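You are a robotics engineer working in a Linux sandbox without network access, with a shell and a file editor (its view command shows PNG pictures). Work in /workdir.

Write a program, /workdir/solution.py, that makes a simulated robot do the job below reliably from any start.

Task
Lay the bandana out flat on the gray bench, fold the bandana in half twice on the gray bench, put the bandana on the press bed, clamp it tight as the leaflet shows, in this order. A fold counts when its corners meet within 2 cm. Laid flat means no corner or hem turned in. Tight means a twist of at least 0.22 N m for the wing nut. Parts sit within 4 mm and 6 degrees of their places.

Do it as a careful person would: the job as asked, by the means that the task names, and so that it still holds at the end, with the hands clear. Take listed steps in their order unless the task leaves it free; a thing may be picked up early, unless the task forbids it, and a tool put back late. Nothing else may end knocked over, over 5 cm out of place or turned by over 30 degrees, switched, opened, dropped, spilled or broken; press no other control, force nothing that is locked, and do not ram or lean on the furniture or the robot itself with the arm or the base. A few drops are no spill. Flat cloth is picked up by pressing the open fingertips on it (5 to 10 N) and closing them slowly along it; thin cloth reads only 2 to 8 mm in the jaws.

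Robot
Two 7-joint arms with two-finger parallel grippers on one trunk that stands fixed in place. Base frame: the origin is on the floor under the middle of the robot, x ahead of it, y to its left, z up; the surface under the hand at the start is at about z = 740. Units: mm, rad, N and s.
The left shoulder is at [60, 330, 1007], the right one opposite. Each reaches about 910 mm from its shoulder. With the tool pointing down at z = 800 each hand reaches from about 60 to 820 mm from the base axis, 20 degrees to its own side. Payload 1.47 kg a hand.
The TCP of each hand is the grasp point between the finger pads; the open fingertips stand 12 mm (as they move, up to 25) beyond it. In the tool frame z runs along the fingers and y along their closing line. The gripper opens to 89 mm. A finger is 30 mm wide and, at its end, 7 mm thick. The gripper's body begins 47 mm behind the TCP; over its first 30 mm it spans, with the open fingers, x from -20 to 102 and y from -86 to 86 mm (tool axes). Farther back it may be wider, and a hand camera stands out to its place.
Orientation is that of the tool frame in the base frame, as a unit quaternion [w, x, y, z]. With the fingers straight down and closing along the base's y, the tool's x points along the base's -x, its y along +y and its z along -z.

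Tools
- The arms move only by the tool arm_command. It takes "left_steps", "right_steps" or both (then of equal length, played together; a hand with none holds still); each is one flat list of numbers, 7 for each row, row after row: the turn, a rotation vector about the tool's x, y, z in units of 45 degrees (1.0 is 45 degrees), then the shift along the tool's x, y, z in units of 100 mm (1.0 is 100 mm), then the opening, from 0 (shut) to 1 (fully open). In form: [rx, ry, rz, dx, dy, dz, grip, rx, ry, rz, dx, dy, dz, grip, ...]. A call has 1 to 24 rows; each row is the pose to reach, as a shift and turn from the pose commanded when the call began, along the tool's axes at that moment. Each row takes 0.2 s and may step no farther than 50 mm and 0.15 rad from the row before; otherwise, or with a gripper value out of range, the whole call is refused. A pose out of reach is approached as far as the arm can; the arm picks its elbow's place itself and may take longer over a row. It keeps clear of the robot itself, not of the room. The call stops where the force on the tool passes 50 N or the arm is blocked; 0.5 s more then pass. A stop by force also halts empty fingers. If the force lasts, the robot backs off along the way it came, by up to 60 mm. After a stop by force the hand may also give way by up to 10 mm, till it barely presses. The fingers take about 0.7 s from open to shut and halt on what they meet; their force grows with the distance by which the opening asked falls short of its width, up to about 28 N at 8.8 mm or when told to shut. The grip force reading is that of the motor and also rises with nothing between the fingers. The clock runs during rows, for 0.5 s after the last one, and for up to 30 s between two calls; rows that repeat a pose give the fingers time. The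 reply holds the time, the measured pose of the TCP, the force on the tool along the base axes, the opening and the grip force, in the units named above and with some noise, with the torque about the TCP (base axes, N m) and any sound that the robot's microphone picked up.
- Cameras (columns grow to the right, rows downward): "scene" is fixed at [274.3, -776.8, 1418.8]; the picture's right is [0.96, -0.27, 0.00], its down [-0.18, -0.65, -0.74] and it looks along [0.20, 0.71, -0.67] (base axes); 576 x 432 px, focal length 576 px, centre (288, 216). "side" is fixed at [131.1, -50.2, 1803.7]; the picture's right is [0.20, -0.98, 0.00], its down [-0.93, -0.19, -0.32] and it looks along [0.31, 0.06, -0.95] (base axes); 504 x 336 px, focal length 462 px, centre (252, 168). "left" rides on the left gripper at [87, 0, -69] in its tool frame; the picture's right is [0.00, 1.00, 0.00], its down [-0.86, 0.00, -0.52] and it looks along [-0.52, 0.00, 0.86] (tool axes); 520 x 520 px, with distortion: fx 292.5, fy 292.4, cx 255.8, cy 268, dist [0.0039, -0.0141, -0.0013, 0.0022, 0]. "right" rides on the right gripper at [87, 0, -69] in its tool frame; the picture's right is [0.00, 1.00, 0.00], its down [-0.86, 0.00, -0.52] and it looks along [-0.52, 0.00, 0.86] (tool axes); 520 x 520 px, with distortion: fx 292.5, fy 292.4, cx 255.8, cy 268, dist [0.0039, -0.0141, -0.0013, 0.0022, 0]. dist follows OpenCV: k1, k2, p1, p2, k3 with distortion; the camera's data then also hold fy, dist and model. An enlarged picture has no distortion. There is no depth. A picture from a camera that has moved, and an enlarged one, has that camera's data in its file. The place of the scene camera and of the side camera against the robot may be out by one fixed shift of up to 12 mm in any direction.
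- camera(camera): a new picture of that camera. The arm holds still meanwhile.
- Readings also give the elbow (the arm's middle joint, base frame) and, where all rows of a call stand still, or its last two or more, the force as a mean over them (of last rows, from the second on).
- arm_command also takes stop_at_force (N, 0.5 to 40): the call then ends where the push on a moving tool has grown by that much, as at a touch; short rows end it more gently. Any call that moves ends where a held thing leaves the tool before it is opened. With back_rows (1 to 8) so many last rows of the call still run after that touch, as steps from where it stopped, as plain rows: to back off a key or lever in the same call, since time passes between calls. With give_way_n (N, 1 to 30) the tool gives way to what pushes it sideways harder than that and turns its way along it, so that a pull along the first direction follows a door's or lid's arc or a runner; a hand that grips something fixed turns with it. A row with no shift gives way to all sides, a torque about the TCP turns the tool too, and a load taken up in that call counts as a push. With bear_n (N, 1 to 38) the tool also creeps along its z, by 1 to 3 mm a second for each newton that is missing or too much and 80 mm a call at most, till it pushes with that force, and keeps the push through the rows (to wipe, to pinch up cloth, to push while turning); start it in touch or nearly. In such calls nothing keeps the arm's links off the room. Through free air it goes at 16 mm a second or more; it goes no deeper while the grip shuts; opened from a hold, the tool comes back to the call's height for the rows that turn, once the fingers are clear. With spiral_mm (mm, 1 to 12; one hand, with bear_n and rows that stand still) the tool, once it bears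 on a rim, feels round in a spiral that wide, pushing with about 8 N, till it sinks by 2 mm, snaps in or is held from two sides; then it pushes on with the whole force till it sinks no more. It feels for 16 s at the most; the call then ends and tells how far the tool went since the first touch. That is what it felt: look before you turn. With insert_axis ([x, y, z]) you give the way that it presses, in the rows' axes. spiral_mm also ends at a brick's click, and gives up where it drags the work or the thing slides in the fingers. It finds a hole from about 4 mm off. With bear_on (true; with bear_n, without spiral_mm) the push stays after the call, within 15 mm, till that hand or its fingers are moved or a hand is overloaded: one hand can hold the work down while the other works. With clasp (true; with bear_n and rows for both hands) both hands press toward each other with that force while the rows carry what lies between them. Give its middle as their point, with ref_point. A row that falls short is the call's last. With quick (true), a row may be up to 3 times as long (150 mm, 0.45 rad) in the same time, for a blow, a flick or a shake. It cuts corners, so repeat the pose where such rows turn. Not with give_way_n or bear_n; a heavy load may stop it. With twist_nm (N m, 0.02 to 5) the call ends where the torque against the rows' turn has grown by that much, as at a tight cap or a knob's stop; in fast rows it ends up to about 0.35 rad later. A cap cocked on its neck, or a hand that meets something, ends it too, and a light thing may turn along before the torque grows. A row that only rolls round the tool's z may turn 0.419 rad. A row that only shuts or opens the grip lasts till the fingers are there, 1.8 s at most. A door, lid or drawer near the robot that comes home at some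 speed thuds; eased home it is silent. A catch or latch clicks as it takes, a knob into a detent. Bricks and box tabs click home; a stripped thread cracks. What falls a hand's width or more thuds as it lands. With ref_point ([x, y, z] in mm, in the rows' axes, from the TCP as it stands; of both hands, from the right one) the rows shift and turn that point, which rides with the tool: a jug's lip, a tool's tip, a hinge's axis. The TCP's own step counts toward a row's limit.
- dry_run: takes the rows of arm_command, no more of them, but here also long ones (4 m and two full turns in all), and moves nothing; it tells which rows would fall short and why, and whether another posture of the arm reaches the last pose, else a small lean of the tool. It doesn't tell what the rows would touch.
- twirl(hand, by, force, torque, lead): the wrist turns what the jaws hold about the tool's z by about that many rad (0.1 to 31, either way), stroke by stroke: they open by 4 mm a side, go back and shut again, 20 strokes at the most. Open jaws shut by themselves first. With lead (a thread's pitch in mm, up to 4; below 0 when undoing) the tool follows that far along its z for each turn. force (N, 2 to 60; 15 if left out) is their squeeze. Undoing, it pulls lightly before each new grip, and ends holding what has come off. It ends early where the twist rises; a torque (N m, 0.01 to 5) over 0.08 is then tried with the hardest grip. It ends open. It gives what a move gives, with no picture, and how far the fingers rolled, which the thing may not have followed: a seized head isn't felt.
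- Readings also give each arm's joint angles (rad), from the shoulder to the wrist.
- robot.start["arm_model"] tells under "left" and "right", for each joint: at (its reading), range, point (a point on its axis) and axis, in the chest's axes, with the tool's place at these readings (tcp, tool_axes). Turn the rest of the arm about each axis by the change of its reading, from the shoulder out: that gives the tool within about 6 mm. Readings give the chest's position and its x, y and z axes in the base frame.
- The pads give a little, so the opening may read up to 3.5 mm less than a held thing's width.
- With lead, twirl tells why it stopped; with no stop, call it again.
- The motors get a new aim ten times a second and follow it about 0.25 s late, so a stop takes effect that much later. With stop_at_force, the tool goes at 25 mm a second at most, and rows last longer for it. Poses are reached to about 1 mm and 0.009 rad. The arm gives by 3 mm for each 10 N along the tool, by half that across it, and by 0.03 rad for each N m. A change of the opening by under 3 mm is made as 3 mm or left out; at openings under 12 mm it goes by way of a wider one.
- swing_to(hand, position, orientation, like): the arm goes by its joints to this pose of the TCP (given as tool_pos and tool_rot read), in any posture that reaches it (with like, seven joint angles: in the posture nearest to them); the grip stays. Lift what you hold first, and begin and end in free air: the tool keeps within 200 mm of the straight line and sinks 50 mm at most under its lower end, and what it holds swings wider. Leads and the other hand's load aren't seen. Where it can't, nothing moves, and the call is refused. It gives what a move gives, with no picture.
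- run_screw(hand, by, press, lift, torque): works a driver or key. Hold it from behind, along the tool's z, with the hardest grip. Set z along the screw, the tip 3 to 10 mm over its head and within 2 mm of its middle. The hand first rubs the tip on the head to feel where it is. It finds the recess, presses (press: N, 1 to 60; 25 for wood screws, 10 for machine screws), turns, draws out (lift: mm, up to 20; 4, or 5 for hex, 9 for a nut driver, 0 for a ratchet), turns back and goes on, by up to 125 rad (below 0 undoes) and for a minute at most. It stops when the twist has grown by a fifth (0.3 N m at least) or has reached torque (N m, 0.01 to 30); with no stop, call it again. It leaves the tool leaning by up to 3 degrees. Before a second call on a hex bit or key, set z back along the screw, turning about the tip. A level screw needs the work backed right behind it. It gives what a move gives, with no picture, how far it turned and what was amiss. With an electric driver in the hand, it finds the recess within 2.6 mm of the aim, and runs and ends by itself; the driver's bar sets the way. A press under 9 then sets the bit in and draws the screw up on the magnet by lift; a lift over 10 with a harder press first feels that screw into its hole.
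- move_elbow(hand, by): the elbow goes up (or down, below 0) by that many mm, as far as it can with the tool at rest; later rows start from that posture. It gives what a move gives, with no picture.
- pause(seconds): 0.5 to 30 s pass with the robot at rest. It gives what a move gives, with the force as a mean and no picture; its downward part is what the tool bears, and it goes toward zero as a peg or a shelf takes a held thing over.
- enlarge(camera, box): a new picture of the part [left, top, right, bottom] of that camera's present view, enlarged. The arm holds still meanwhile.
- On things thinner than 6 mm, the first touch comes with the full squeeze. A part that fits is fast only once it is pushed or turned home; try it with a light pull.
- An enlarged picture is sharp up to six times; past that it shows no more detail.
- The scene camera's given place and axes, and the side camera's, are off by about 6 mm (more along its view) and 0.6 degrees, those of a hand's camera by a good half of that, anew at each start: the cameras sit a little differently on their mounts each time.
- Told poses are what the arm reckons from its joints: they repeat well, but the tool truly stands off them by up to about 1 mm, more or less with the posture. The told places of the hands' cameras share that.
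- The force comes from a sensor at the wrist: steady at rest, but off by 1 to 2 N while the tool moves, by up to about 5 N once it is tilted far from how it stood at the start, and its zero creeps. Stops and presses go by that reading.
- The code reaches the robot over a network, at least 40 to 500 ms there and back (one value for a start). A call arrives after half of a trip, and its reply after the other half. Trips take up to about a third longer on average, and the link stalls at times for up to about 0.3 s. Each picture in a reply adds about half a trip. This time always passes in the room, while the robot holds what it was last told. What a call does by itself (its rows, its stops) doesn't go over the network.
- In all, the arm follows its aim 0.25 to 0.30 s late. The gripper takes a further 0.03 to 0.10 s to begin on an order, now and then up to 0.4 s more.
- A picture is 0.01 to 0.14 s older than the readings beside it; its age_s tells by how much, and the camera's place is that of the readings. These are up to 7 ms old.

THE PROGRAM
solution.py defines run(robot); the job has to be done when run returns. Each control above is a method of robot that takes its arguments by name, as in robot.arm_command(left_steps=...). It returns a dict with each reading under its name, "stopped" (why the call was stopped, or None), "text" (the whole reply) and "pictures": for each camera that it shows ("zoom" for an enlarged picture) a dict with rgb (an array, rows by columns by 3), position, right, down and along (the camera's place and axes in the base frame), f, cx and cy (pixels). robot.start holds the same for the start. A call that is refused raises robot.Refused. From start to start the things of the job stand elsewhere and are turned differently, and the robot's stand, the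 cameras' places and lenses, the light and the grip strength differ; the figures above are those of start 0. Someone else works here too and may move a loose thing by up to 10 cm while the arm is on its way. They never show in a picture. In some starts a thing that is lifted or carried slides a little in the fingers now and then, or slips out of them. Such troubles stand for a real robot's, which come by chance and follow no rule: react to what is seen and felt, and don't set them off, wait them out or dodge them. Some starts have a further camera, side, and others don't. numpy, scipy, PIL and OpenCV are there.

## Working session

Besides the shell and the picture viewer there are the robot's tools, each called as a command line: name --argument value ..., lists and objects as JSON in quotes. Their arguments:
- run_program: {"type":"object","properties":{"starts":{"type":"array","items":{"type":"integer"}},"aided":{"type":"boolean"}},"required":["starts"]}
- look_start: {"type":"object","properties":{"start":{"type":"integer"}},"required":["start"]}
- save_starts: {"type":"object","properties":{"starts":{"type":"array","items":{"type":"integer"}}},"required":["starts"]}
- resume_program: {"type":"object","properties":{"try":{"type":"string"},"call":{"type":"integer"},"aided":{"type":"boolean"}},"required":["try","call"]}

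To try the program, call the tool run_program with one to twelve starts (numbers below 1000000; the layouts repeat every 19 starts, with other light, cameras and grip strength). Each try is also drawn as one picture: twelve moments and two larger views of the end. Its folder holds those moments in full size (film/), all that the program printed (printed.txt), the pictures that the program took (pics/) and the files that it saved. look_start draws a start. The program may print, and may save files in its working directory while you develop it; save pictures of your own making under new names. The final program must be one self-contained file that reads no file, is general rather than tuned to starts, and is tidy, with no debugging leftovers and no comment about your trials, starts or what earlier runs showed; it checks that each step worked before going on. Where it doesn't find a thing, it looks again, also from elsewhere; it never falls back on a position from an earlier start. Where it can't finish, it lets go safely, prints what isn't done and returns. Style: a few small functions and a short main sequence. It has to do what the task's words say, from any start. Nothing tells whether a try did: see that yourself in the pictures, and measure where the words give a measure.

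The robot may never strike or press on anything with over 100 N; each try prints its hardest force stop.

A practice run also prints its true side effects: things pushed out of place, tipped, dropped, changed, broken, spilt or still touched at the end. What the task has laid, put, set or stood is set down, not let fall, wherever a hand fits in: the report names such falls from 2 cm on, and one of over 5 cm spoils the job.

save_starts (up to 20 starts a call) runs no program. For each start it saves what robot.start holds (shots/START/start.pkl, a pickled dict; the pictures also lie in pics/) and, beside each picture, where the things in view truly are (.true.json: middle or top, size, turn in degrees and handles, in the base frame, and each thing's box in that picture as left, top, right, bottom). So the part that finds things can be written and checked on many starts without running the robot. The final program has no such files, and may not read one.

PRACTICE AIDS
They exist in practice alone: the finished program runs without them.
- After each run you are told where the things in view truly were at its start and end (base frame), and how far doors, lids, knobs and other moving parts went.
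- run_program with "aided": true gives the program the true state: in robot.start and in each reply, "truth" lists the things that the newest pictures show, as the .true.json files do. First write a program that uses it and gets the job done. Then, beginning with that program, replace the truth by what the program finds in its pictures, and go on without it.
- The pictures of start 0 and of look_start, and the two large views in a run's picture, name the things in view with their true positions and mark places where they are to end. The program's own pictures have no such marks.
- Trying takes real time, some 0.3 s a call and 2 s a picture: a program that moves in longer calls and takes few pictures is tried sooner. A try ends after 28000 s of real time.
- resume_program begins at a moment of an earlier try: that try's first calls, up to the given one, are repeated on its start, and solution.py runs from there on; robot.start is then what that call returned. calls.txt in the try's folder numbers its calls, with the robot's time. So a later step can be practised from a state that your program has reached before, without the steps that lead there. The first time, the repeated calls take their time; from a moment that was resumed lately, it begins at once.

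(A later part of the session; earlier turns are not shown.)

```bash
cd /workdir; wc -l src/*; cat src/a_base.py
```

```text
  338 src/a_base.py
  471 src/c_cloth.py
   66 src/d_see.py
  453 src/e_parts.py
   78 src/z_debug.py
 1406 total
import cv2
import numpy as np
from scipy.spatial.transform import Rotation

BENCH, BED, STUD_TOP = 740.0, 756.0, 825.0
CLOTH, STUDS_APART, PITCH = 330.0, 280.0, 1.25
TIP = 25.0                      # shut fingertips beyond the TCP
WIDE = 89.0
HANDS = ('left', 'right')
SIDE = {'left': 1, 'right': -1}
UP = np.array([0.0, 0.0, 1.0])
LENS = np.array([87.0, 0.0, -69.0 - TIP])


class Trouble(Exception):
    """A step did not work out."""


class Missing(Exception):
    """The job cannot go on."""


def persist(step, *args, tries=3):
    """Runs a step, and again after a trouble."""
    for _ in range(tries):
        try:
            return step(*args)
        except Trouble as trouble:
            log('TROUBLE', trouble)
            reason = trouble
    raise Missing(reason)


# ---------------------------------------------------------------- geometry

def norm(v):
    return float(np.linalg.norm(v))


def unit(v):
    return np.asarray(v, float) / max(norm(v), 1e-9)


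def heading(v):
    return float(np.degrees(np.arctan2(v[1], v[0])))


def way(deg):
    return np.array([np.cos(np.radians(deg)), np.sin(np.radians(deg))])


def nearest(angle, ref, period=180):
    return ref + (angle - ref + period / 2) % period - period / 2


def pose(xy, z, yaw, grip, tilt=0.0, roll=0.0):
    """Place of the shut fingertips. Yaw 0 has the camera toward the robot, tilt below 0 raises it."""
    return np.array([xy[0], xy[1], z, yaw, tilt, roll, grip], float)


def axes(p):
    return Rotation.from_euler('ZYX', [p[3], -p[4], p[5]], degrees=True).as_matrix() @ np.diag([-1.0, 1.0, -1.0])


def but(p, dz=0.0, **values):
    p = np.array(p, float)
    for name, value in values.items():
        p[{'xy': slice(0, 2), 'xyz': slice(0, 3), 'z': 2, 'yaw': 3, 'tilt': 4, 'roll': 5, 'grip': 6}[name]] = value
    p[2] += dz
    return p


def view_pose(xy, height, yaw, grip=WIDE, tilt=-13.0):
    """The pose whose camera stands that high over a point of the bench."""
    p = pose(xy, BENCH + height, yaw, grip, tilt)
    p[:3] -= axes(p) @ LENS
    return p


def rise(opening):
    """How far open fingertips stand back from shut ones."""
    return float(np.interp(opening, [0, 24, 44, 60, 76, 89], [0, 0.5, 2.5, 5, 9, 13]))


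# ---------------------------------------------------------------- the arms

class Chain:
    """Kinematics of one arm."""

    def __init__(self, model, chest):
        self.at, self.range = np.array(model['at']), np.array(model['range'])
        self.points, self.tcp = np.array(model['point']) + chest, np.array(model['tcp']) + chest
        self.axes = np.array([unit(a) for a in model['axis']])
        self.tool = Rotation.from_matrix(np.array(model['tool_axes']).T).as_matrix()
        self.tcp, self.shoulder = self.tcp + TIP * self.tool[:, 2], self.points[0]

    def forward(self, q):
        rot, shift, points, axs = np.eye(3), np.zeros(3), [], []
        for axis, point, angle in zip(self.axes, self.points, q - self.at):
            points.append(rot @ point + shift)
            axs.append(rot @ axis)
            step = cv2.Rodrigues(axis * angle)[0]
            shift, rot = shift + rot @ (point - step @ point), rot @ step
        return rot @ self.tcp + shift, rot @ self.tool, np.array(points), np.array(axs)

    def posture(self, p):
        """Joint angles with the elbow up for a pose, or None."""
        goal, weight = axes(p), np.array([1, 1, 0.05, 1, 1, 1, 1])
        q = np.array([np.radians(heading(p[:3] - 250 * goal[:, 2] - self.points[0])) * self.axes[0][2], 0.3, 0, 2, 0, 0.85, 0])
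        _, rot, _, axs = self.forward(q)
        q[6] = cv2.Rodrigues(goal @ rot.T)[0].ravel() @ axs[6]
        for _ in range(30):
            pos, rot, points, axs = self.forward(q)
            error = np.r_[(p[:3] - pos) / 300, cv2.Rodrigues(goal @ rot.T)[0].ravel()]
            if norm(error) < 2e-3:
                return q
            jac = np.vstack([np.cross(axs, pos - points).T / 300, axs.T]) * weight
            dq = weight * (jac.T @ np.linalg.solve(jac @ jac.T + 1e-3 * np.eye(6), error))
            q = q + dq * min(1, 0.5 / abs(dq).max())
            q[6] = nearest(q[6], 0, 2 * np.pi)
            q[:6] = np.clip(q[:6], self.range[:6, 0] + 0.05, self.range[:6, 1] - 0.05)
        return None

    def stretch(self, p):
        """Distance from the shoulder to the wrist."""
        along = axes(p)[:, 2]
        arm = p[:3] - (247 + TIP) * along - self.shoulder
        return norm(arm - 76 * unit(arm - (arm @ along) * along))

    def leaning(self, p):
        """The pose, leant just enough to come within reach."""
        out = heading(p[:3] - self.shoulder) - p[3]
        sign = 1 if self.stretch(p) > 400 else -1
        for lean in range(0, 48, 2):
            leant = p + sign * lean * np.r_[0, 0, 0, 0, way(out), 0]
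            if 158 < self.stretch(leant) < 632:
                break
        return leant

    def body(self, p):
        """Balls that cover the arm and the hand, as middles and radii."""
        q = self.posture(p)
        if q is None:
            raise Trouble('a pose is out of reach')
        points, rot = self.forward(q)[2], axes(p)
        links = [(points[3], points[4], 55), (points[4], points[6], 50), (points[6], p[:3] - 110 * rot[:, 2], 55),
                 (p[:3] - 110 * rot[:, 2], p[:3] - 20 * rot[:, 2], 35), (p[:3] - 130 * rot[:, 2], p[:3] + rot @ (LENS + [10, 0, -10]), 30)]
        return np.array([np.r_[a + (b - a) * k, radius] for a, b, radius in links for k in np.linspace(0, 1, 6)])


class Arms:
    """Moves the hands through poses and keeps their readings."""

    def __init__(self, robot):
        self.robot = robot
        chest = np.array(robot.start['chest position'])
        self.chain = {h: Chain(robot.start['arm_model'][h], chest) for h in HANDS}
        self.at = {h: pose((0, 0), 0, 180 * SIDE[h], WIDE) for h in HANDS}
        self.rot, self.width, self.force, self.torque = {}, {}, {}, {}
        self.lens_shift = {h: np.zeros(3) for h in HANDS}
        self.take(robot.start)

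    def take(self, reply):
        """Notes a reply. Rows count from the pose commanded, so a reading close to it corrects it only in part."""
        for h in HANDS:
            w, x, y, z = reply[h + '_tool_rot']
            rot = Rotation.from_quat([x, y, z, w]).as_matrix()
            yaw, pitch, roll = Rotation.from_matrix(rot @ np.diag([-1.0, 1.0, -1.0])).as_euler('ZYX', degrees=True)
            told = but(self.at[h], xyz=reply[h + '_tool_pos'] + TIP * rot[:, 2], yaw=nearest(yaw, self.at[h][3], 360), tilt=-pitch, roll=roll)
            close = abs(told - self.at[h]).max() < 1.6 and not reply.get('stopped')
            self.at[h] = but(told + 0.7 * close * (self.at[h] - told), z=told[2])
            self.rot[h], self.width[h] = axes(self.at[h]), reply[h + '_width']
            self.force[h], self.torque[h] = np.array(reply[h + '_wrist_force']), np.array(reply[h + '_torque'])
        self.reply = reply
        return reply

    def row(self, h, p):
        turn = Rotation.from_matrix(self.rot[h].T @ axes(p)).as_rotvec() / (np.pi / 4)
        shift = self.rot[h].T @ (p[:3] - TIP * axes(p)[:, 2] - self.at[h][:3]) + [0, 0, TIP]
        return [*map(float, turn), *map(float, shift / 100), float(np.clip(p[6] / WIDE, 0, 1))]

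    def divided(self, legs, step, turn):
        """Straight legs, each a dict of poses by hand, cut into rows."""
        now, rows = {h: self.at[h] for leg in legs for h in leg}, []
        for leg in legs:
            goal = {**now, **leg}
            count = int(np.ceil(max(1, *(max(norm((goal[h] - p)[:3]) / step, abs(goal[h] - p)[3:6].sum() / turn) for h, p in now.items()))))
            rows += [{h: but(p + (goal[h] - p) * i / count, grip=goal[h][6]) for h, p in now.items()} for i in range(1, count + 1)]
            now = goal
        return rows

    def play(self, rows, **options):
        """Runs rows; tells whether they all ran."""
        rows = self.divided(rows, *np.array([45.5, 8.0]) * (3 if 'quick' in options else 1))
        while rows:
            count = next((i for i, row in enumerate(rows[:24]) if any(abs(p[3] - self.at[h][3]) > 165 for h, p in row.items())), 24)
            part, rows = rows[:count], rows[count:]
            steps = {h + '_steps': [v for row in part for v in self.row(h, row[h])] for h in part[0]}
            reply = self.robot.arm_command(**steps, **options)
            for h, p in part[-1].items():
                self.at[h] = p.copy()
            self.take(reply)
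            if reply['stopped']:
                return False
            if 'bear_n' not in options and any(norm(self.at[h][:3] - p[:3]) > 25 or abs(self.at[h][3] - p[3]) > 12 for h, p in part[-1].items()):
                raise Trouble('a hand fell short of its goal')
        return True

    def travel(self, *legs, step=38.0, turn=6.5, **options):
        """Moves along straight legs, leaning the hands where they would not reach."""
        return self.play([{h: self.chain[h].leaning(p) for h, p in row.items()} for row in self.divided(legs, step, turn)], **options)

    def go(self, h, *poses, **options):
        return self.travel(*({h: p} for p in poses), **options)

    def touch(self, h, depth, force=3.0, step=2.0):
        """Goes down till the hand, or what it holds, meets something; tells whether it did."""
        return not self.go(h, but(self.at[h], dz=-depth), step=step, stop_at_force=force)

    def grip(self, h, *openings):
        self.play([{h: but(self.at[h], grip=opening)} for opening in openings])

    def twist(self, h, stages, **options):
        """Runs stages of (degrees clockwise about the hand's own axis, degrees a row, sinking, opening); tells whether they all ran."""
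        rows, angle, depth = [], 0.0, 0.0
        for degrees, step, sinking, opening in stages:
            count, depth = int(np.ceil(abs(degrees) / step)) or 1, depth + sinking
            rows += [[0, 0, (angle + degrees * k / count) / 45, 0, 0, depth / 100, opening / WIDE] for k in range(1, count + 1)]
            angle += degrees
        self.at[h] = but(self.at[h], yaw=self.at[h][3] - (min(r[2] for r in rows) + max(r[2] for r in rows)) * 22.5, grip=stages[-1][3])
        return not self.take(self.robot.arm_command(**{h + '_steps': [float(v) for row in rows for v in row]}, **options))['stopped']

    def swing(self, h, p):
        """Goes by the joints to a pose, in the posture with the elbow up."""
        x, y, z, w = map(float, Rotation.from_matrix(axes(p)).as_quat())
        like = self.chain[h].posture(p)
        if like is None:
            raise Trouble('a pose is out of reach')
        try:
            reply = self.robot.swing_to(hand=h, position=list(map(float, p[:3] - TIP * axes(p)[:, 2])), orientation=[w, x, y, z], like=list(map(float, like)))
        except self.robot.Refused:
            return self.go(h, but(p, grip=self.at[h][6]))
        self.at[h] = but(p, grip=self.at[h][6])
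        return not self.take(reply)['stopped']

    def straighten(self):
        """Rows let the elbows wander; this brings them back up where a hand stands high."""
        for h in HANDS:
            if self.at[h][2] > (890 if self.chain[h].stretch(self.at[h]) < 500 else 950) and abs(self.reply[h + '_joint angles'][2]) > 0.6:
                self.swing(h, self.at[h])

    def gap(self, poses):
        """Clearance between the two arms in these poses."""
        a, b = (self.chain[h].body(self.chain[h].leaning(poses.get(h, self.at[h]))) for h in HANDS)
        return (np.linalg.norm(a[:, None, :3] - b[None, :, :3], axis=2) - a[:, None, 3] - b[None, :, 3]).min()

    def yaw_range(self, h, xy):
        middle = heading(np.asarray(xy)[:2] - self.chain[h].points[0][:2]) + 180 * SIDE[h]
        return middle - 160, middle + 160

    def picture(self, h, box=(0, 0, 520, 520)):
        picture = Picture(self.robot.enlarge(camera=h, box=[int(v) for v in box])['pictures']['zoom'])
        picture.place += self.rot[h] @ self.lens_shift[h]
        return picture

    def close_up(self, h, points, margin=6):
        """An enlarged picture that takes in these points."""
        seen = (np.asarray(points) - self.at[h][:3]) @ self.rot[h] - LENS
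        pixels = 292 * np.c_[seen[:, 1], seen @ [-0.856, 0, -0.517]] / (seen @ [-0.517, 0, 0.856])[:, None] + [256, 268]
        half = np.clip(np.ptp(pixels, axis=0).max() / 2 + margin, 44, 260)
        middle = np.clip((pixels.min(0) + pixels.max(0)) / 2, half, 520 - half)
        return self.picture(h, np.r_[middle - half, middle + half])


# ---------------------------------------------------------------- pictures

class Picture:
    """A picture with its camera's place."""

    def __init__(self, data):
        self.rgb, self.place = data['rgb'], np.array(data['position'], float)
        self.rot = np.array([data['right'], data['down'], data['along']], float)
        self.lens = np.array([[data['f'], 0, data['cx'] - 0.5], [0, data['f'], data['cy'] - 0.5], [0, 0, 1]])

    def pixel(self, points):
        seen = (np.asarray(points) - self.place) @ (self.lens @ self.rot).T
        return seen[..., :2] / seen[..., 2:]

    def ray(self, pixel):
        return unit(np.linalg.solve(self.lens @ self.rot, [pixel[0], pixel[1], 1.0]))

    def on_level(self, pixel, z):
        ray = self.ray(pixel)
        return (self.place + ray * (z - self.place[2]) / ray[2])[:2]


class Plan:
    """A picture redrawn to scale on a level plane; columns run along x, rows along y."""

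    def __init__(self, picture, middle, half, z=BENCH, scale=1.0):
        self.picture, self.z, self.scale = picture, z, scale
        self.origin = np.asarray(middle, float)[:2] - half
        size = np.int32(np.ones(2) * half * 2 * scale)
        warp = picture.lens @ picture.rot @ np.c_[np.eye(3)[:, :2] / scale, np.r_[self.origin, z] - picture.place]
        flags = cv2.INTER_CUBIC | cv2.WARP_INVERSE_MAP
        self.rgb = cv2.warpPerspective(picture.rgb, warp, tuple(size), flags=flags).astype(np.float32)
        self.seen = cv2.warpPerspective(np.ones(picture.rgb.shape[:2], np.uint8), warp, tuple(size), flags=cv2.WARP_INVERSE_MAP) > 0
        smooth = cv2.GaussianBlur(self.rgb, (0, 0), 1.0) + 3
        self.warmth, self.light = np.log(smooth[..., 0] / smooth[..., 2]), smooth.mean(axis=2)
        self.grid = self.xy(np.stack(np.meshgrid(np.arange(size[0]), np.arange(size[1])), axis=-1))

    def xy(self, pixels):
        return np.asarray(pixels, float) / self.scale + self.origin

    def index(self, xy):
        cols, rows = np.int32(np.round((np.asarray(xy)[..., :2] - self.origin) * self.scale)).T
        return np.clip(rows, 0, self.seen.shape[0] - 1), np.clip(cols, 0, self.seen.shape[1] - 1)

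    def outlines(self, mask):
        found = cv2.findContours(mask.astype(np.uint8), cv2.RETR_EXTERNAL, cv2.CHAIN_APPROX_NONE)[0]
        return sorted((self.xy(c[:, 0]) for c in found), key=area, reverse=True)

    def fill(self, outline):
        return cv2.fillPoly(np.zeros(self.seen.shape, np.uint8), [np.int32(np.round((outline - self.origin) * self.scale))], 1) > 0


def area(outline):
    return cv2.contourArea(np.float32(outline))


def morph(mask, kind, size):
    return cv2.morphologyEx(mask.astype(np.uint8), kind, cv2.getStructuringElement(cv2.MORPH_ELLIPSE, (size, size))) > 0


def box_of(outline):
    """Middle, length, width and heading of the smallest box round an outline."""
    middle, (a, b), angle = cv2.minAreaRect(np.float32(outline))
    return np.array(middle), max(a, b), min(a, b), angle if a >= b else angle + 90
```

```bash
cd /workdir; cat src/c_cloth.py
```

```text
# ---------------------------------------------------------------- seeing the cloth

def find_press(arms):
    """Looks for the blue bed; returns about where its two studs are."""
    for spot in ((480, -235), (440, -50), (400, -450)):
        arms.go('right', view_pose(spot, 490, -180))
        plan = Plan(arms.picture('right'), spot, 420, BED)
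        lit = plan.seen & (plan.light > 0.3 * np.percentile(plan.light[plan.seen], 80))
        blue = morph(lit & (plan.warmth < np.median(plan.warmth[lit]) - 0.25), cv2.MORPH_OPEN, 5)
        for outline in plan.outlines(blue) + plan.outlines(morph(blue, cv2.MORPH_CLOSE, 45)):
            middle, length, width, angle = box_of(outline)
            if abs(length - 320) < 25 and abs(width - 230) < 25:
                return [middle + s * STUDS_APART / 2 * way(nearest(angle, 0)) for s in (-1, 1)]
    raise Trouble('the press is not to be seen')


def cloth_mask(plan, region, bench):
    """What is warmer and lighter than the bare bench in a region, or glares."""
    bare = region & plan.seen & (plan.rgb[..., 0] < 240) & (abs(plan.warmth - bench) < 0.05)
    lighter = np.log(plan.light / np.median(plan.light[bare]))
    warm = (plan.warmth - np.median(plan.warmth[bare]) + 0.17 * np.maximum(lighter, -0.2) > 0.062) & (lighter > -0.6)
    return morph(plan.seen & (warm | (plan.rgb[..., 0] > 248)), cv2.MORPH_OPEN, 3)


class Yard:
    """The free part of the bench beside the press, where the cloth is worked."""

    def __init__(self, arms, press):
        self.arms, self.press = arms, press
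        self.middle = np.array([np.clip(press[0] - 15, 430, 510), press[1] + 310])
        self.taken, self.held = None, [press]

    def rest(self, h):
        return pose(self.middle + [-40, 310 * SIDE[h]], 960, 270 * SIDE[h], WIDE)

    def has_room(self, h, p):
        """Whether the hand reaches a pose upright and keeps off the press's studs."""
        studs = (np.array([[x, 0, 0] for x in (-140, 140)]) + np.r_[self.press - p[:2], 0]) @ axes(p)
        return abs(self.arms.chain[h].leaning(p)[4:6]).max() < 7 and not ((abs(studs[:, 0] - 42) < 82) & (abs(studs[:, 1]) < 85)).any()

    def survey(self, plan, others, light):
        """Notes what else is cloth-coloured, and how far the free bench goes toward the robot and away from it."""
        self.taken = morph(morph(others, cv2.MORPH_CLOSE, 15), cv2.MORPH_DILATE, 9)
        strip, x = abs(plan.grid[:, 0, 1] - self.middle[1]) < 170, plan.grid[0, :, 0]
        free = ((plan.light[strip] > 0.5 * light).mean(axis=0) > 0.5) & (self.taken[strip].sum(axis=0) < 10)
        self.edge = max(x[~free & (x < self.middle[0] - 150)], default=x[0])
        self.near = max(self.edge + 10, 240)
        self.far = min([*x[~free & (x > self.middle[0] + 150)] - 4, self.near + 440, 700])
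        log('free', self.edge, self.near, self.far, self.press)

    def look(self):
        """The cloth's outline."""
        arms = self.arms
        arms.travel({'left': view_pose(self.middle, 520, 180), 'right': self.rest('right')})
        arms.straighten()
        plan = Plan(arms.picture('left'), self.middle, 320)
        inner = (abs(plan.grid - self.middle) < 185).all(axis=2) & plan.seen
        if self.taken is None:
            self.bench = np.percentile(plan.warmth[inner & (plan.rgb[..., 0] < 240)], 20)
            mask = cloth_mask(plan, inner, self.bench)
            outline = max(plan.outlines(mask), key=lambda o: (plan.fill(o) & inner).sum())
            self.survey(plan, mask & ~plan.fill(outline), np.median(plan.light[inner]))
        free = ~self.taken & (plan.grid[..., 0] > self.edge + 5) & (abs(plan.grid - self.middle) < [260, 200]).all(axis=2)
        outline = max(plan.outlines(cloth_mask(plan, free, self.bench) & ~self.taken), key=lambda o: (plan.fill(o) & inner).sum())
        near = morph(plan.fill(outline), cv2.MORPH_DILATE, 13) & ~self.taken
        plan = Plan(arms.close_up('left', np.c_[outline, np.full(len(outline), BENCH)], 14), self.middle, 320)
        self.plan = plan
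        return even(plan.outlines(cloth_mask(plan, free & ~near, self.bench) & near)[0])


def even(outline):
    """An outline smoothed, anticlockwise, with a point every millimetre."""
    if cv2.contourArea(np.float32(outline), True) < 0:
        outline = outline[::-1]
    ring = np.mean([np.roll(outline, k, axis=0) for k in range(-2, 3)], axis=0)
    ring = np.vstack([ring, ring[:1]])
    run = np.r_[0, np.cumsum(np.linalg.norm(np.diff(ring, axis=0), axis=1))]
    return np.stack([np.interp(np.arange(0, run[-1]), run, ring[:, k]) for k in (0, 1)], axis=1)


class Corner:
    """A pointed place of an outline, rated by how much it looks like one of the cloth's own corners."""

    def __init__(self, outline, i):
        arms = [outline[(i + s * np.arange(len(outline) // 2)) % len(outline)] for s in (1, -1)]
        self.edges = [unit(a[18:26].mean(0) - a[4:10].mean(0)) for a in arms]
        bases = [a[4:26].mean(0) for a in arms]
        self.angle = np.degrees(np.arccos(np.clip(self.edges[0] @ self.edges[1], -1, 1)))
        self.inward = unit(self.edges[0] + self.edges[1])
        self.xy, self.index = outline[i], i
        try:
            tip = bases[0] + self.edges[0] * np.linalg.solve(np.c_[self.edges[0], -self.edges[1]], bases[1] - bases[0])[0]
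        except np.linalg.LinAlgError:
            tip = self.xy - 50 * self.inward
        self.blunt = norm(tip - self.xy) * np.sin(np.radians(self.angle / 2))
        self.straight = [straight_length(a) for a in arms]
        square = fade(abs(self.angle - 90), 7, 25) * fade(self.blunt, 2, 6) * (1 - 0.7 * fade(min(self.straight), 25, 80))
        self.score = max(square, 0.5 * fade(self.angle, 65, 100))


def fade(value, full, none):
    return float(np.clip((none - value) / (none - full), 0, 1))


def straight_length(points):
    for n in range(15, len(points), 5):
        part = points[4:n] - points[4]
        along = unit(part[-1])
        if abs(part @ [along[1], -along[0]]).max() > 1.5 + 0.025 * n:
            return n - 5
    return len(points)


class Sheet:
    """An outline taken as a rectangle: where its straight edges would meet, and how far it stays behind them."""

    def __init__(self, outline):
        self.outline, (self.middle, self.length, self.width, self.angle) = outline, box_of(outline)
        along, across = way(self.angle) * self.length / 2, way(self.angle + 90) * self.width / 2
        tips = self.middle + np.array([along + across, across - along, -along - across, along - across])
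        self.corners = np.array([self.meeting(tips[k], tips[k - 1], tips[k - 3]) for k in range(4)])
        self.short = np.array([np.linalg.norm(outline - c, axis=1).min() for c in self.corners])
        edges = list(zip(self.corners, np.roll(self.corners, -1, axis=0)))
        self.sides = np.array([norm(b - a) for a, b in edges])
        self.skew = abs(norm(self.corners[0] - self.corners[2]) - norm(self.corners[1] - self.corners[3]))
        self.wave = max(np.linalg.norm(outline - a - (b - a) * k, axis=1).min() for a, b in edges for k in np.linspace(0.15, 0.85, 15))
        log('SHEET box %.0f %.0f area %.3f' % (self.length, self.width, area(outline) / CLOTH ** 2), 'short', self.short.round(), 'sides', self.sides.round(), 'skew %.0f wave %.0f' % (self.skew, self.wave))

    def meeting(self, tip, *others):
        frame = np.array([unit(other - tip) for other in others])
        local, lines = (self.outline - tip) @ frame.T, []
        for k in (0, 1):
            edge = local[(local[:, k] > 42) & (local[:, k] < 120) & (local[:, 1 - k] < 40)]
            lines.append(np.polyfit(edge[:, k], edge[:, 1 - k], 1) if len(edge) > 40 else np.zeros(2))
        return tip + np.linalg.lstsq([[-lines[0][0], 1], [1, -lines[1][0]]], [lines[0][1], lines[1][1]], rcond=None)[0] @ frame

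    def is_flat(self):
        return abs(self.sides - CLOTH).max() < 14 and self.short.max() < 8 and self.skew < 15 and self.wave < 13

    def frame(self, direction):
        """The middles of the two edges that run this way, the left one first."""
        along = way(nearest(self.angle, direction, 90))
        across = np.array([-along[1], along[0]])
        x, y = ((self.outline - self.middle) @ np.c_[along, across]).T
        ends, sides = x[abs(y) < 0.33 * np.ptp(y)], y[abs(x) < 35]
        middle = self.middle + along * (np.median(ends[ends > 0]) + np.median(ends[ends < 0])) / 2
        return middle + across * np.median(sides[sides > 0]), middle + across * np.median(sides[sides < 0])


def corners_of(outline):
    ahead, back = np.roll(outline, -12, axis=0) - outline, outline - np.roll(outline, 12, axis=0)
    bend = np.degrees(np.arctan2(back[:, 0] * ahead[:, 1] - back[:, 1] * ahead[:, 0], (back * ahead).sum(1)))
    peak = np.max([np.roll(bend, k) for k in range(-12, 13)], axis=0)
    return sorted((Corner(outline, i) for i in np.flatnonzero((bend == peak) & (bend > 42))), key=lambda c: -c.score)


# ---------------------------------------------------------------- handling the cloth

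def yaws_along(arms, h, xy, direction):
    """The yaws along a direction that the wrist can take at a place."""
    low, high = arms.yaw_range(h, xy)
    return [y for y in nearest(direction, (low + high) / 2) + np.array([-180, 0, 180]) if low < y < high]


def pinch(arms, goals, centre, floor=BENCH):
    """Presses open fingertips on the cloth and shuts them along it; tells whether all these hands hold it."""
    arms.travel({h: but(p, z=floor + 110) for h, p in goals.items()}, {h: but(p, z=floor + 18) for h, p in goals.items()})
    for attempt in range(4):
        arms.travel({h: but(p, z=floor + 1) for h, p in goals.items()}, stop_at_force=8)
        arms.play([{h: but(arms.at[h], grip=p[6] * k) for h, p in goals.items()} for k in np.linspace(1, 0, 7)], bear_n=6 + attempt)
        log('PINCH', attempt, [(round(p[6]), arms.width[h], arms.at[h][4:6].round().tolist()) for h, p in goals.items()])
        goals = {h: but(p, xy=p[:2] + 6 * unit(centre - p[:2]), grip=min(p[6] + 8, 60)) for h, p in goals.items() if h not in holding(arms, goals)}
        if not goals:
            return True
        arms.travel({h: but(arms.at[h], dz=15) for h in goals}, *3 * [{h: but(p, z=arms.at[h][2] + 15) for h, p in goals.items()}])
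    return False


def holding(arms, hands):
    return [h for h in hands if arms.width[h] > 0.9]


def let_go(arms, hands, grip=30.0):
    opened = {h: but(arms.at[h], grip=grip) for h in hands}
    arms.travel(opened, opened, opened, {h: but(p, z=max(p[2], BENCH + 130)) for h, p in opened.items()})


def shake(arms, poses):
    arms.travel(*({h: but(p, xy=p[:2] + [dx, 0], dz=dz) for h, p in poses.items()} for dx, dz in ((45, 15), (-45, 0), (45, 15), (-45, 0), (0, 0))),
                step=130, turn=15, quick=True)


def trail(yard, h):
    """Hangs the cloth from the hand that holds it and lays it out lengthwise."""
    arms, mirror, yaw = yard.arms, np.array([1, SIDE[h]]), 135 * SIDE[h]
    start, end = yard.middle + mirror * [-140, 140], yard.middle + mirror * [135, -125]
    top = pose(start + mirror * [25, -25], BENCH + 440, yaw, 0)
    arms.go(h, but(arms.at[h], dz=60), top, step=45)
    shake(arms, {h: top})
    arms.go(h, top, but(top, xy=start, dz=-10), pose(start + mirror * [45, -45], BENCH + 365, yaw, 0), pose(end, BENCH + 8, yaw, 0), step=35)
    let_go(arms, [h])


def drag_out(yard, outline, corners):
    arms = yard.arms
    for c in sorted(corners, key=lambda c: -norm(c.xy - outline.mean(0)) - 20 * c.score):
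        xy = c.xy + 24 * c.inward
        grips = [pose(xy, BENCH, y, 44) for y in yaws_along(arms, 'left', xy, heading(c.inward))]
        for grip in sorted(grips, key=lambda p: abs(p[3] - 200)):
            if yard.has_room('left', grip):
                return trail(yard, 'left') if pinch(arms, {'left': grip}, outline.mean(0)) else let_go(arms, ['left'])


def side_by_side(middle, span, direction, z, yaws):
    return {h: pose(middle + SIDE[h] * span / 2 * way(direction), z, yaws[h], 0) for h in HANDS}


def grips_for(yard, places, ridges, opening=44):
    """Poses for pinching two places at once, with the most room between the arms; None if there is too little."""
    arms, options = yard.arms, []
    for order in ((0, 1), (1, 0)):
        direction = nearest(heading(places[order[0]] - places[order[1]]), 90, 360)
        if not -25 < direction < 205:
            continue
        choices = [[pose(places[k], BENCH, y, opening) for y in yaws_along(arms, h, places[k], ridges[k])
                    if abs(y - direction + 90 - 180 * SIDE[h]) < 160] for h, k in zip(HANDS, order)]
        for left, right in ((a, b) for a in choices[0] for b in choices[1]):
            if yard.has_room('left', left) and yard.has_room('right', right):
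                grips = {'left': left, 'right': right}
                outward = (way(right[3]) - way(left[3])) @ unit(left[:2] - right[:2])
                lean = sum(abs(arms.chain[h].leaning(p)[4:6]) @ [3, 20] for h, p in grips.items())
                options.append((min(arms.gap(grips), 60) + 10 * outward - lean, arms.gap(grips), grips))
    options = [o for o in options if o[1] > 5]
    return max(options, key=lambda o: o[0])[2] if options else None


def spread(yard, grips, centre, flip):
    """Pinches two places, pulls the cloth taut between them and lays it down, if need be on its other face."""
    arms = yard.arms
    if not pinch(arms, grips, centre):
        return let_go(arms, HANDS)
    line = grips['left'][:2] - grips['right'][:2]
    middle, span, direction = (grips['left'][:2] + grips['right'][:2]) / 2, norm(line), nearest(heading(line), 90, 360)
    ahead = np.array([1 if ((middle - centre) @ way(direction - 90) > -15) != flip else -1, 0])
    yaws = {h: min((90 * SIDE[h], 270 * SIDE[h]), key=lambda y: abs(y - 90 - grips[h][3] + direction)) for h in HANDS}
    hang, high = yard.middle - 60 * ahead, BENCH + 365
    legs = [side_by_side(middle + (hang - middle) * k, span - 15, direction + (90 - direction) * k, BENCH + 60 + (high - BENCH - 60) * k,
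                         {h: grips[h][3] + (yaws[h] - grips[h][3]) * k for h in HANDS}) for k in (0, 0.33, 0.67, 1)]
    log('gaps', [round(arms.gap(l)) for l in legs], yaws, ahead)
    arms.travel(*legs)
    arms.travel(side_by_side(hang, 430, 90, high, yaws), stop_at_force=1.5)
    span = norm(arms.at['left'][:2] - arms.at['right'][:2]) - 4
    log('span', span)
    shake(arms, side_by_side(hang, span - 8, 90, high, yaws))
    held = holding(arms, HANDS)
    if len(held) < 2:
        arms.travel({h: yard.rest(h) for h in HANDS if h not in held})
        return held and trail(yard, held[0])
    lay_down(yard, span, yaws, ahead[0])


def lay_down(yard, span, yaws, sign):
    """Draws the hanging cloth out over the bench, away from the robot or toward it, and smooths the pinches out."""
    arms, skew = yard.arms, np.degrees(np.arccos(min(1, 340 / span)))
    first = max(yard.edge - 50, 205) if sign > 0 else yard.far
    length = abs((yard.far if sign > 0 else yard.near) - first) - 32 - span / 2 * np.sin(np.radians(skew))

    def at(x, z, grip=0.0):
        poses = side_by_side(np.array([first + sign * x, yard.middle[1]]), span, 90 - skew * np.clip(x / length * 1.3 - 0.3, 0, 1), BENCH + z, yaws)
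        return {h: but(p, grip=grip) for h, p in poses.items()}
    high = min(330, length + 20)
    arms.travel(at(0, high), at(0, high - 15), at(0, high - 30), at(20, high - 70), at(high - 110, 65), at(length - 27, 22), at(length - 45, 3), step=28)
    z = np.mean([arms.at[h][2] for h in HANDS]) - BENCH
    arms.play([at(length - 45 + 45 * k, z, 50 * k) for k in np.linspace(0, 1, 7)], bear_n=3)
    arms.travel({h: but(arms.at[h], dz=130) for h in HANDS})
    yard.held = [arms.at[h][:2] for h in HANDS]


def stroke(arms, h, place, inward, yaw, openings, slope, force):
    """Rests the inner fingertip on the cloth and moves the outer one, which a slope over 0 puts lower, to it or away from it."""
    def at(opening, z):
        z -= rise(opening) + opening / 2 * np.sin(np.radians(slope))
        return pose(place - inward * max(opening, 8) / 2, z, yaw, opening, 0, slope * np.sign(inward @ way(yaw + 90)))
    if arms.at[h][2] > BED + 40:
        arms.go(h, at(openings[0], BENCH + 110), at(openings[0], BENCH + 22))
    arms.go(h, at(openings[0], BENCH - 6), step=2.5, stop_at_force=3)
    z = arms.at[h][2] - at(openings[0], 0)[2]
    arms.play([{h: at(opening, z)} for opening in (openings[0], *openings, openings[-1])], bear_n=force)
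    log('STROKE', h, 'touch %.1f' % z, arms.at[h], arms.width[h], arms.force[h])


def plough(yard, sheet, k):
    """Turns out a corner that is folded onto the cloth: one finger holds the cloth behind the flap, the other sweeps it over."""
    arms, inward, depth = yard.arms, unit(sheet.middle - sheet.corners[k]), 2 * sheet.short[k] + 20
    place = sheet.corners[k] + depth * inward
    for h in sorted(HANDS, key=lambda h: -SIDE[h] * (place[1] - yard.middle[1])):
        for yaw in sorted(yaws_along(arms, h, place, heading(inward) + 90), key=lambda y: abs(y - 180 * SIDE[h])):
            if yard.has_room(h, pose(place - 20 * inward, BENCH, yaw, 0)):
                other = HANDS[h == 'left']
                arms.travel({other: yard.rest(other)})
                stroke(arms, h, place, inward, yaw, np.linspace(0, min(depth, 85), 10), -2, 4)
                return arms.go(h, but(arms.at[h], dz=130))


def pairs_of(outline, corners, held):
    """Pairs of corners to lift the cloth by, each with how much the edge between them looks like a hem; the best first."""
    found = []
    for a, b in ((a, b) for a in corners for b in corners if norm(a.xy - b.xy) > 215):
        length, along = norm(b.xy - a.xy), unit(b.xy - a.xy)
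        edge = outline[np.arange(a.index, a.index + (b.index - a.index) % len(outline)) % len(outline)]
        bulge = np.percentile(abs((edge - a.xy) @ [along[1], -along[0]]), 85)
        hem = fade(bulge, 3, 40) * fade(length, CLOTH + 12, CLOTH + 60) * (1 - 0.6 * fade(length, CLOTH - 80, CLOTH - 15))
        again = all(min(norm(c.xy - xy) for xy in held) < 55 for c in (a, b))
        score = hem * (0.6 + a.score + b.score) + 0.2 * fade(abs(length - CLOTH), 30, 150) * (0.5 + a.score + b.score) + 0.1 * abs(along[1])
        found.append((score * (0.4 if again else 1), hem, a, b))
    return sorted(found, key=lambda f: -f[0])


def pair_grips(yard, hem, a, b):
    along = unit(b.xy - a.xy)
    inside = np.array([-along[1], along[0]])
    places, ridges = [], []
    for c, s in ((a, 1), (b, -1)):
        square = hem > 0.2 and c.angle > 70
        places.append(c.xy + (17 * s * along + 28 * inside if square else 24 * c.inward))
        ridges.append(heading(along if square or c.angle > 100 else c.inward))
    return grips_for(yard, places, ridges)


def lay_flat(yard):
    """Spreads the cloth by ever better corners till its outline is a full square."""
    arms, areas, ploughed = yard.arms, [], False
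    for _ in range(20):
        outline = yard.look()
        sheet, corners = Sheet(outline), corners_of(outline)
        corner_log('look', arms.robot)
        if sheet.is_flat():
            show_cloth(yard, outline, corners)
            return sheet
        areas.append(area(outline) / CLOTH ** 2)
        tucked = np.flatnonzero((sheet.short > 8) & (sheet.short < 34) & (areas[-1] > 0.93))
        ploughed = len(tucked) and not ploughed
        if ploughed:
            yard.how = 'plough'; show_cloth(yard, outline, corners)
            for k in tucked:
                plough(yard, sheet, k)
            continue
        stuck = len(areas) > 3 and max(areas[-3:]) < min(max(areas[:-3]) + 0.02, 0.7)
        pairs = pairs_of(outline, corners, yard.held) if areas[-1] > 0.24 and not stuck else []
        grips = next(filter(None, (pair_grips(yard, *pair[1:]) for pair in pairs)), None)
        yard.how = 'flip' * (len(tucked) > 0); show_cloth(yard, outline, corners, grips)
        if grips:
            spread(yard, grips, outline.mean(0), len(tucked) > 0)
        else:
            areas = []
            drag_out(yard, outline, corners)
    raise Trouble('the bandana does not lie flat')


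def lay_folded(yard, span, direction, yaws, start, ahead, path):
    """Draws the doubled cloth, which hangs from both hands, out over the bench and lets go; the path holds (way, height) pairs.

    It meets the bench at a shallow angle, so that all hems trail behind and none is tucked in."""
    def at(x, z, lean=15, grip=0.0):
        poses = side_by_side(start + x * ahead, span, direction, BENCH + z, yaws)
        return {h: but(p, grip=grip, roll=lean * np.sign(way(p[3] - 90) @ ahead)) for h, p in poses.items()}
    arms, (x, z) = yard.arms, path[-1]
    arms.travel(at(120, path[0][1] + 25, 15), at(0, path[0][1] + 15, 25), step=25)
    log('held', arms.width); arms.picture('left', (106, 100, 406, 400)); corner_log('hang', arms.robot); log('hands', arms.at['left'], arms.at['right'])
    arms.travel(*(at(*point, lean) for point, lean in zip(path, (25, 25, 20, 15, 15))), at(x, z), step=28)
    arms.picture('left', (106, 100, 406, 400)); corner_log('laid', arms.robot)
    arms.travel(*3 * [at(x, z, 15, 24)], at(x + 25, 65, 10, 24), at(x + 25, 130, 0, 24), step=28)
    yard.held = [p[:2] for p in at(x, z).values()]


def fold_once(yard, flat):
    """Lifts the cloth by its middle line, so that the halves hang together, and lays it down with the fold toward the press."""
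    arms, (near, far) = yard.arms, flat.frame(90)
    along = unit(far - near)
    grips = grips_for(yard, [near + 21 * along, far - 21 * along], 2 * [heading(along)], 48)
    show_cloth(yard, flat.outline, (), grips)
    if not grips or not pinch(arms, grips, flat.middle) or max(arms.width.values()) > 5:
        raise Trouble('the bandana cannot be lifted for the first fold')
    line = grips['left'][:2] - grips['right'][:2]
    direction = nearest(heading(line), 90, 360)
    square = 180 * round(direction / 180)
    arms.travel({h: but(arms.at[h], z=BENCH + 190, grip=0) for h in HANDS}, step=25)
    lay_folded(yard, norm(line), square, {h: grips[h][3] + square - direction for h in HANDS}, yard.middle + [0, 165], way(-90),
               [(10, 162), (100, 135), (205, 50), (248, 18), (275, 9)])
    sheet = Sheet(yard.look())
    corner_log('fold1', arms.robot); show_cloth(yard, sheet.outline)
    size = flat.sides.mean()
    if abs(sheet.length - size - 3) > 15 or abs(sheet.width - size / 2) > 13:
        raise Trouble('the first fold is not true')
    return sheet


def fold_again(yard, sheet):
    """The right hand lifts the middle of the fold, which raises a ridge of both layers between the left fingers; then as before."""
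    arms, (hem, spine) = yard.arms, sheet.frame(0)
    out, tilt = unit(hem - spine), VAR['tilt']

    def guide(opening, inset):
        return pose(hem - out * inset, BENCH + 5 + tilt / 4 - rise(opening), nearest(heading(out), 270), opening, tilt)
    arms.travel({'left': but(guide(64, -60), dz=150)})
    if not pinch(arms, {'right': pose(spine + 16 * out, BENCH, nearest(heading(out), -270), 52)}, hem):
        raise Trouble('the bandana cannot be lifted for the second fold')
    arms.go('left', but(guide(64, 12), dz=60), guide(64, 12), step=20)
    low = but(arms.at['right'], grip=0)
    arms.play([{'left': guide(64 - 24 * k, 12 + 12 * k), 'right': but(low, dz=90 * k)} for k in np.linspace(0, 1, 12)])
    for lift in (105, 120, None):
        arms.play([{'left': guide(opening, 24)} for opening in (*np.linspace(40, 0, 6), 0)])
        log('RESULT', arms.width, arms.force['left']); arms.picture('left', (106, 100, 406, 400)); corner_log('shut', arms.robot)
        if arms.width['left'] < 7 or not lift:
            break
        arms.play([{'left': guide(40, 24), 'right': but(low, dz=lift - k)} for k in (15, 15, 10, 5, 0)])
    yaws, middle, span = {h: 270 * SIDE[h] for h in HANDS}, (hem + spine) / 2, norm(hem - spine) - 40
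    arms.travel(side_by_side(middle, span, 90, BENCH + 110, yaws), side_by_side(middle, span, 90, BENCH + 160, yaws), step=25)
    arms.travel(side_by_side(middle, span + 40, 90, BENCH + 160, yaws), stop_at_force=1.5, step=3)
    log('SPAN', span, norm(arms.at['left'][:2] - arms.at['right'][:2]), arms.width)
    span = norm(arms.at['left'][:2] - arms.at['right'][:2]) - 3
    lay_folded(yard, span, 90, yaws, np.array([min(yard.far - 30, yard.press[0] + 165), yard.middle[1] + 20]), way(180),
               [(10, 138), (100, 108), (195, 45), (250, 18), (285, 10)])
    sheet = Sheet(yard.look())
    corner_log('fold2', arms.robot); show_cloth(yard, sheet.outline)
    if sheet.length > 195 or sheet.width < 140:
        raise Trouble('the second fold is not true')
    return sheet


def put_on_bed(yard, sheet):
    """Takes the closed corner, where all four layers join, and tows the cloth up onto the bed."""
    arms, inward = yard.arms, way(nearest(sheet.angle + 45, 45, 90))
    nose = sheet.middle + inward * ((sheet.outline - sheet.middle) @ inward).min()
    place, bearing = nose + 34 * inward, heading(inward)
    arms.travel({'left': yard.rest('left')})
    stroke(arms, 'right', place, inward, bearing - 270, np.linspace(42, 0, 12), 8, 5)
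    arms.go('right', but(arms.at['right'], dz=14, roll=0, grip=0), step=5)
    arms.picture('right', (106, 100, 406, 400)); corner_log('bitten', arms.robot); log('BITE', arms.width['right'])
    if not 1.5 < arms.width['right'] < 30:
        raise Trouble('the folded bandana cannot be gripped')
    start, end = arms.at['right'][:2], yard.press - way(102) * ((sheet.middle - place) @ inward + 4)
    back = heading(start - end)
    turn = np.tan(np.radians(bearing - back) / 2)
    path = [pose(start + (end - start) * k, BED + 14, back + np.degrees(2 * np.arctan(turn * np.exp(-3.0 * k))) - 270, 0) for k in np.linspace(0.05, 1, 20)]
    arms.go('right', *path[:6], step=22)
    arms.picture('right', (106, 100, 406, 400)); corner_log('dressed', arms.robot)
    arms.go('right', *path[6:], step=22)
    arms.picture('right', (106, 100, 406, 400)); corner_log('towed', arms.robot)
    stroke(arms, 'right', end, way(path[-1][3] + 270), path[-1][3], np.linspace(arms.width['right'], 46, 9), 4, 3)
    arms.go('right', but(arms.at['right'], dz=100), view_pose(yard.press, 400, -180))
    plan = Plan(arms.picture('right', (60, 0, 460, 400)), yard.press, 200, BED + 4)
    corner_log('bed', arms.robot); dump('c%03d' % arms.robot.n, plan.rgb)


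def let_down(arms):
    """Lowers what the hands hold of the cloth, and opens them."""
    low = {h: but(arms.at[h], z=BENCH + 40) for h in holding(arms, HANDS) if arms.at[h][6] == 0 and arms.at[h][2] > BENCH + 40}
    if low:
        arms.travel(low, stop_at_force=8)
    let_go(arms, HANDS)


def fold_bandana(yard):
    try:
        put_on_bed(yard, fold_again(yard, fold_once(yard, lay_flat(yard))))
    except Trouble:
        let_down(yard.arms)
        raise
```

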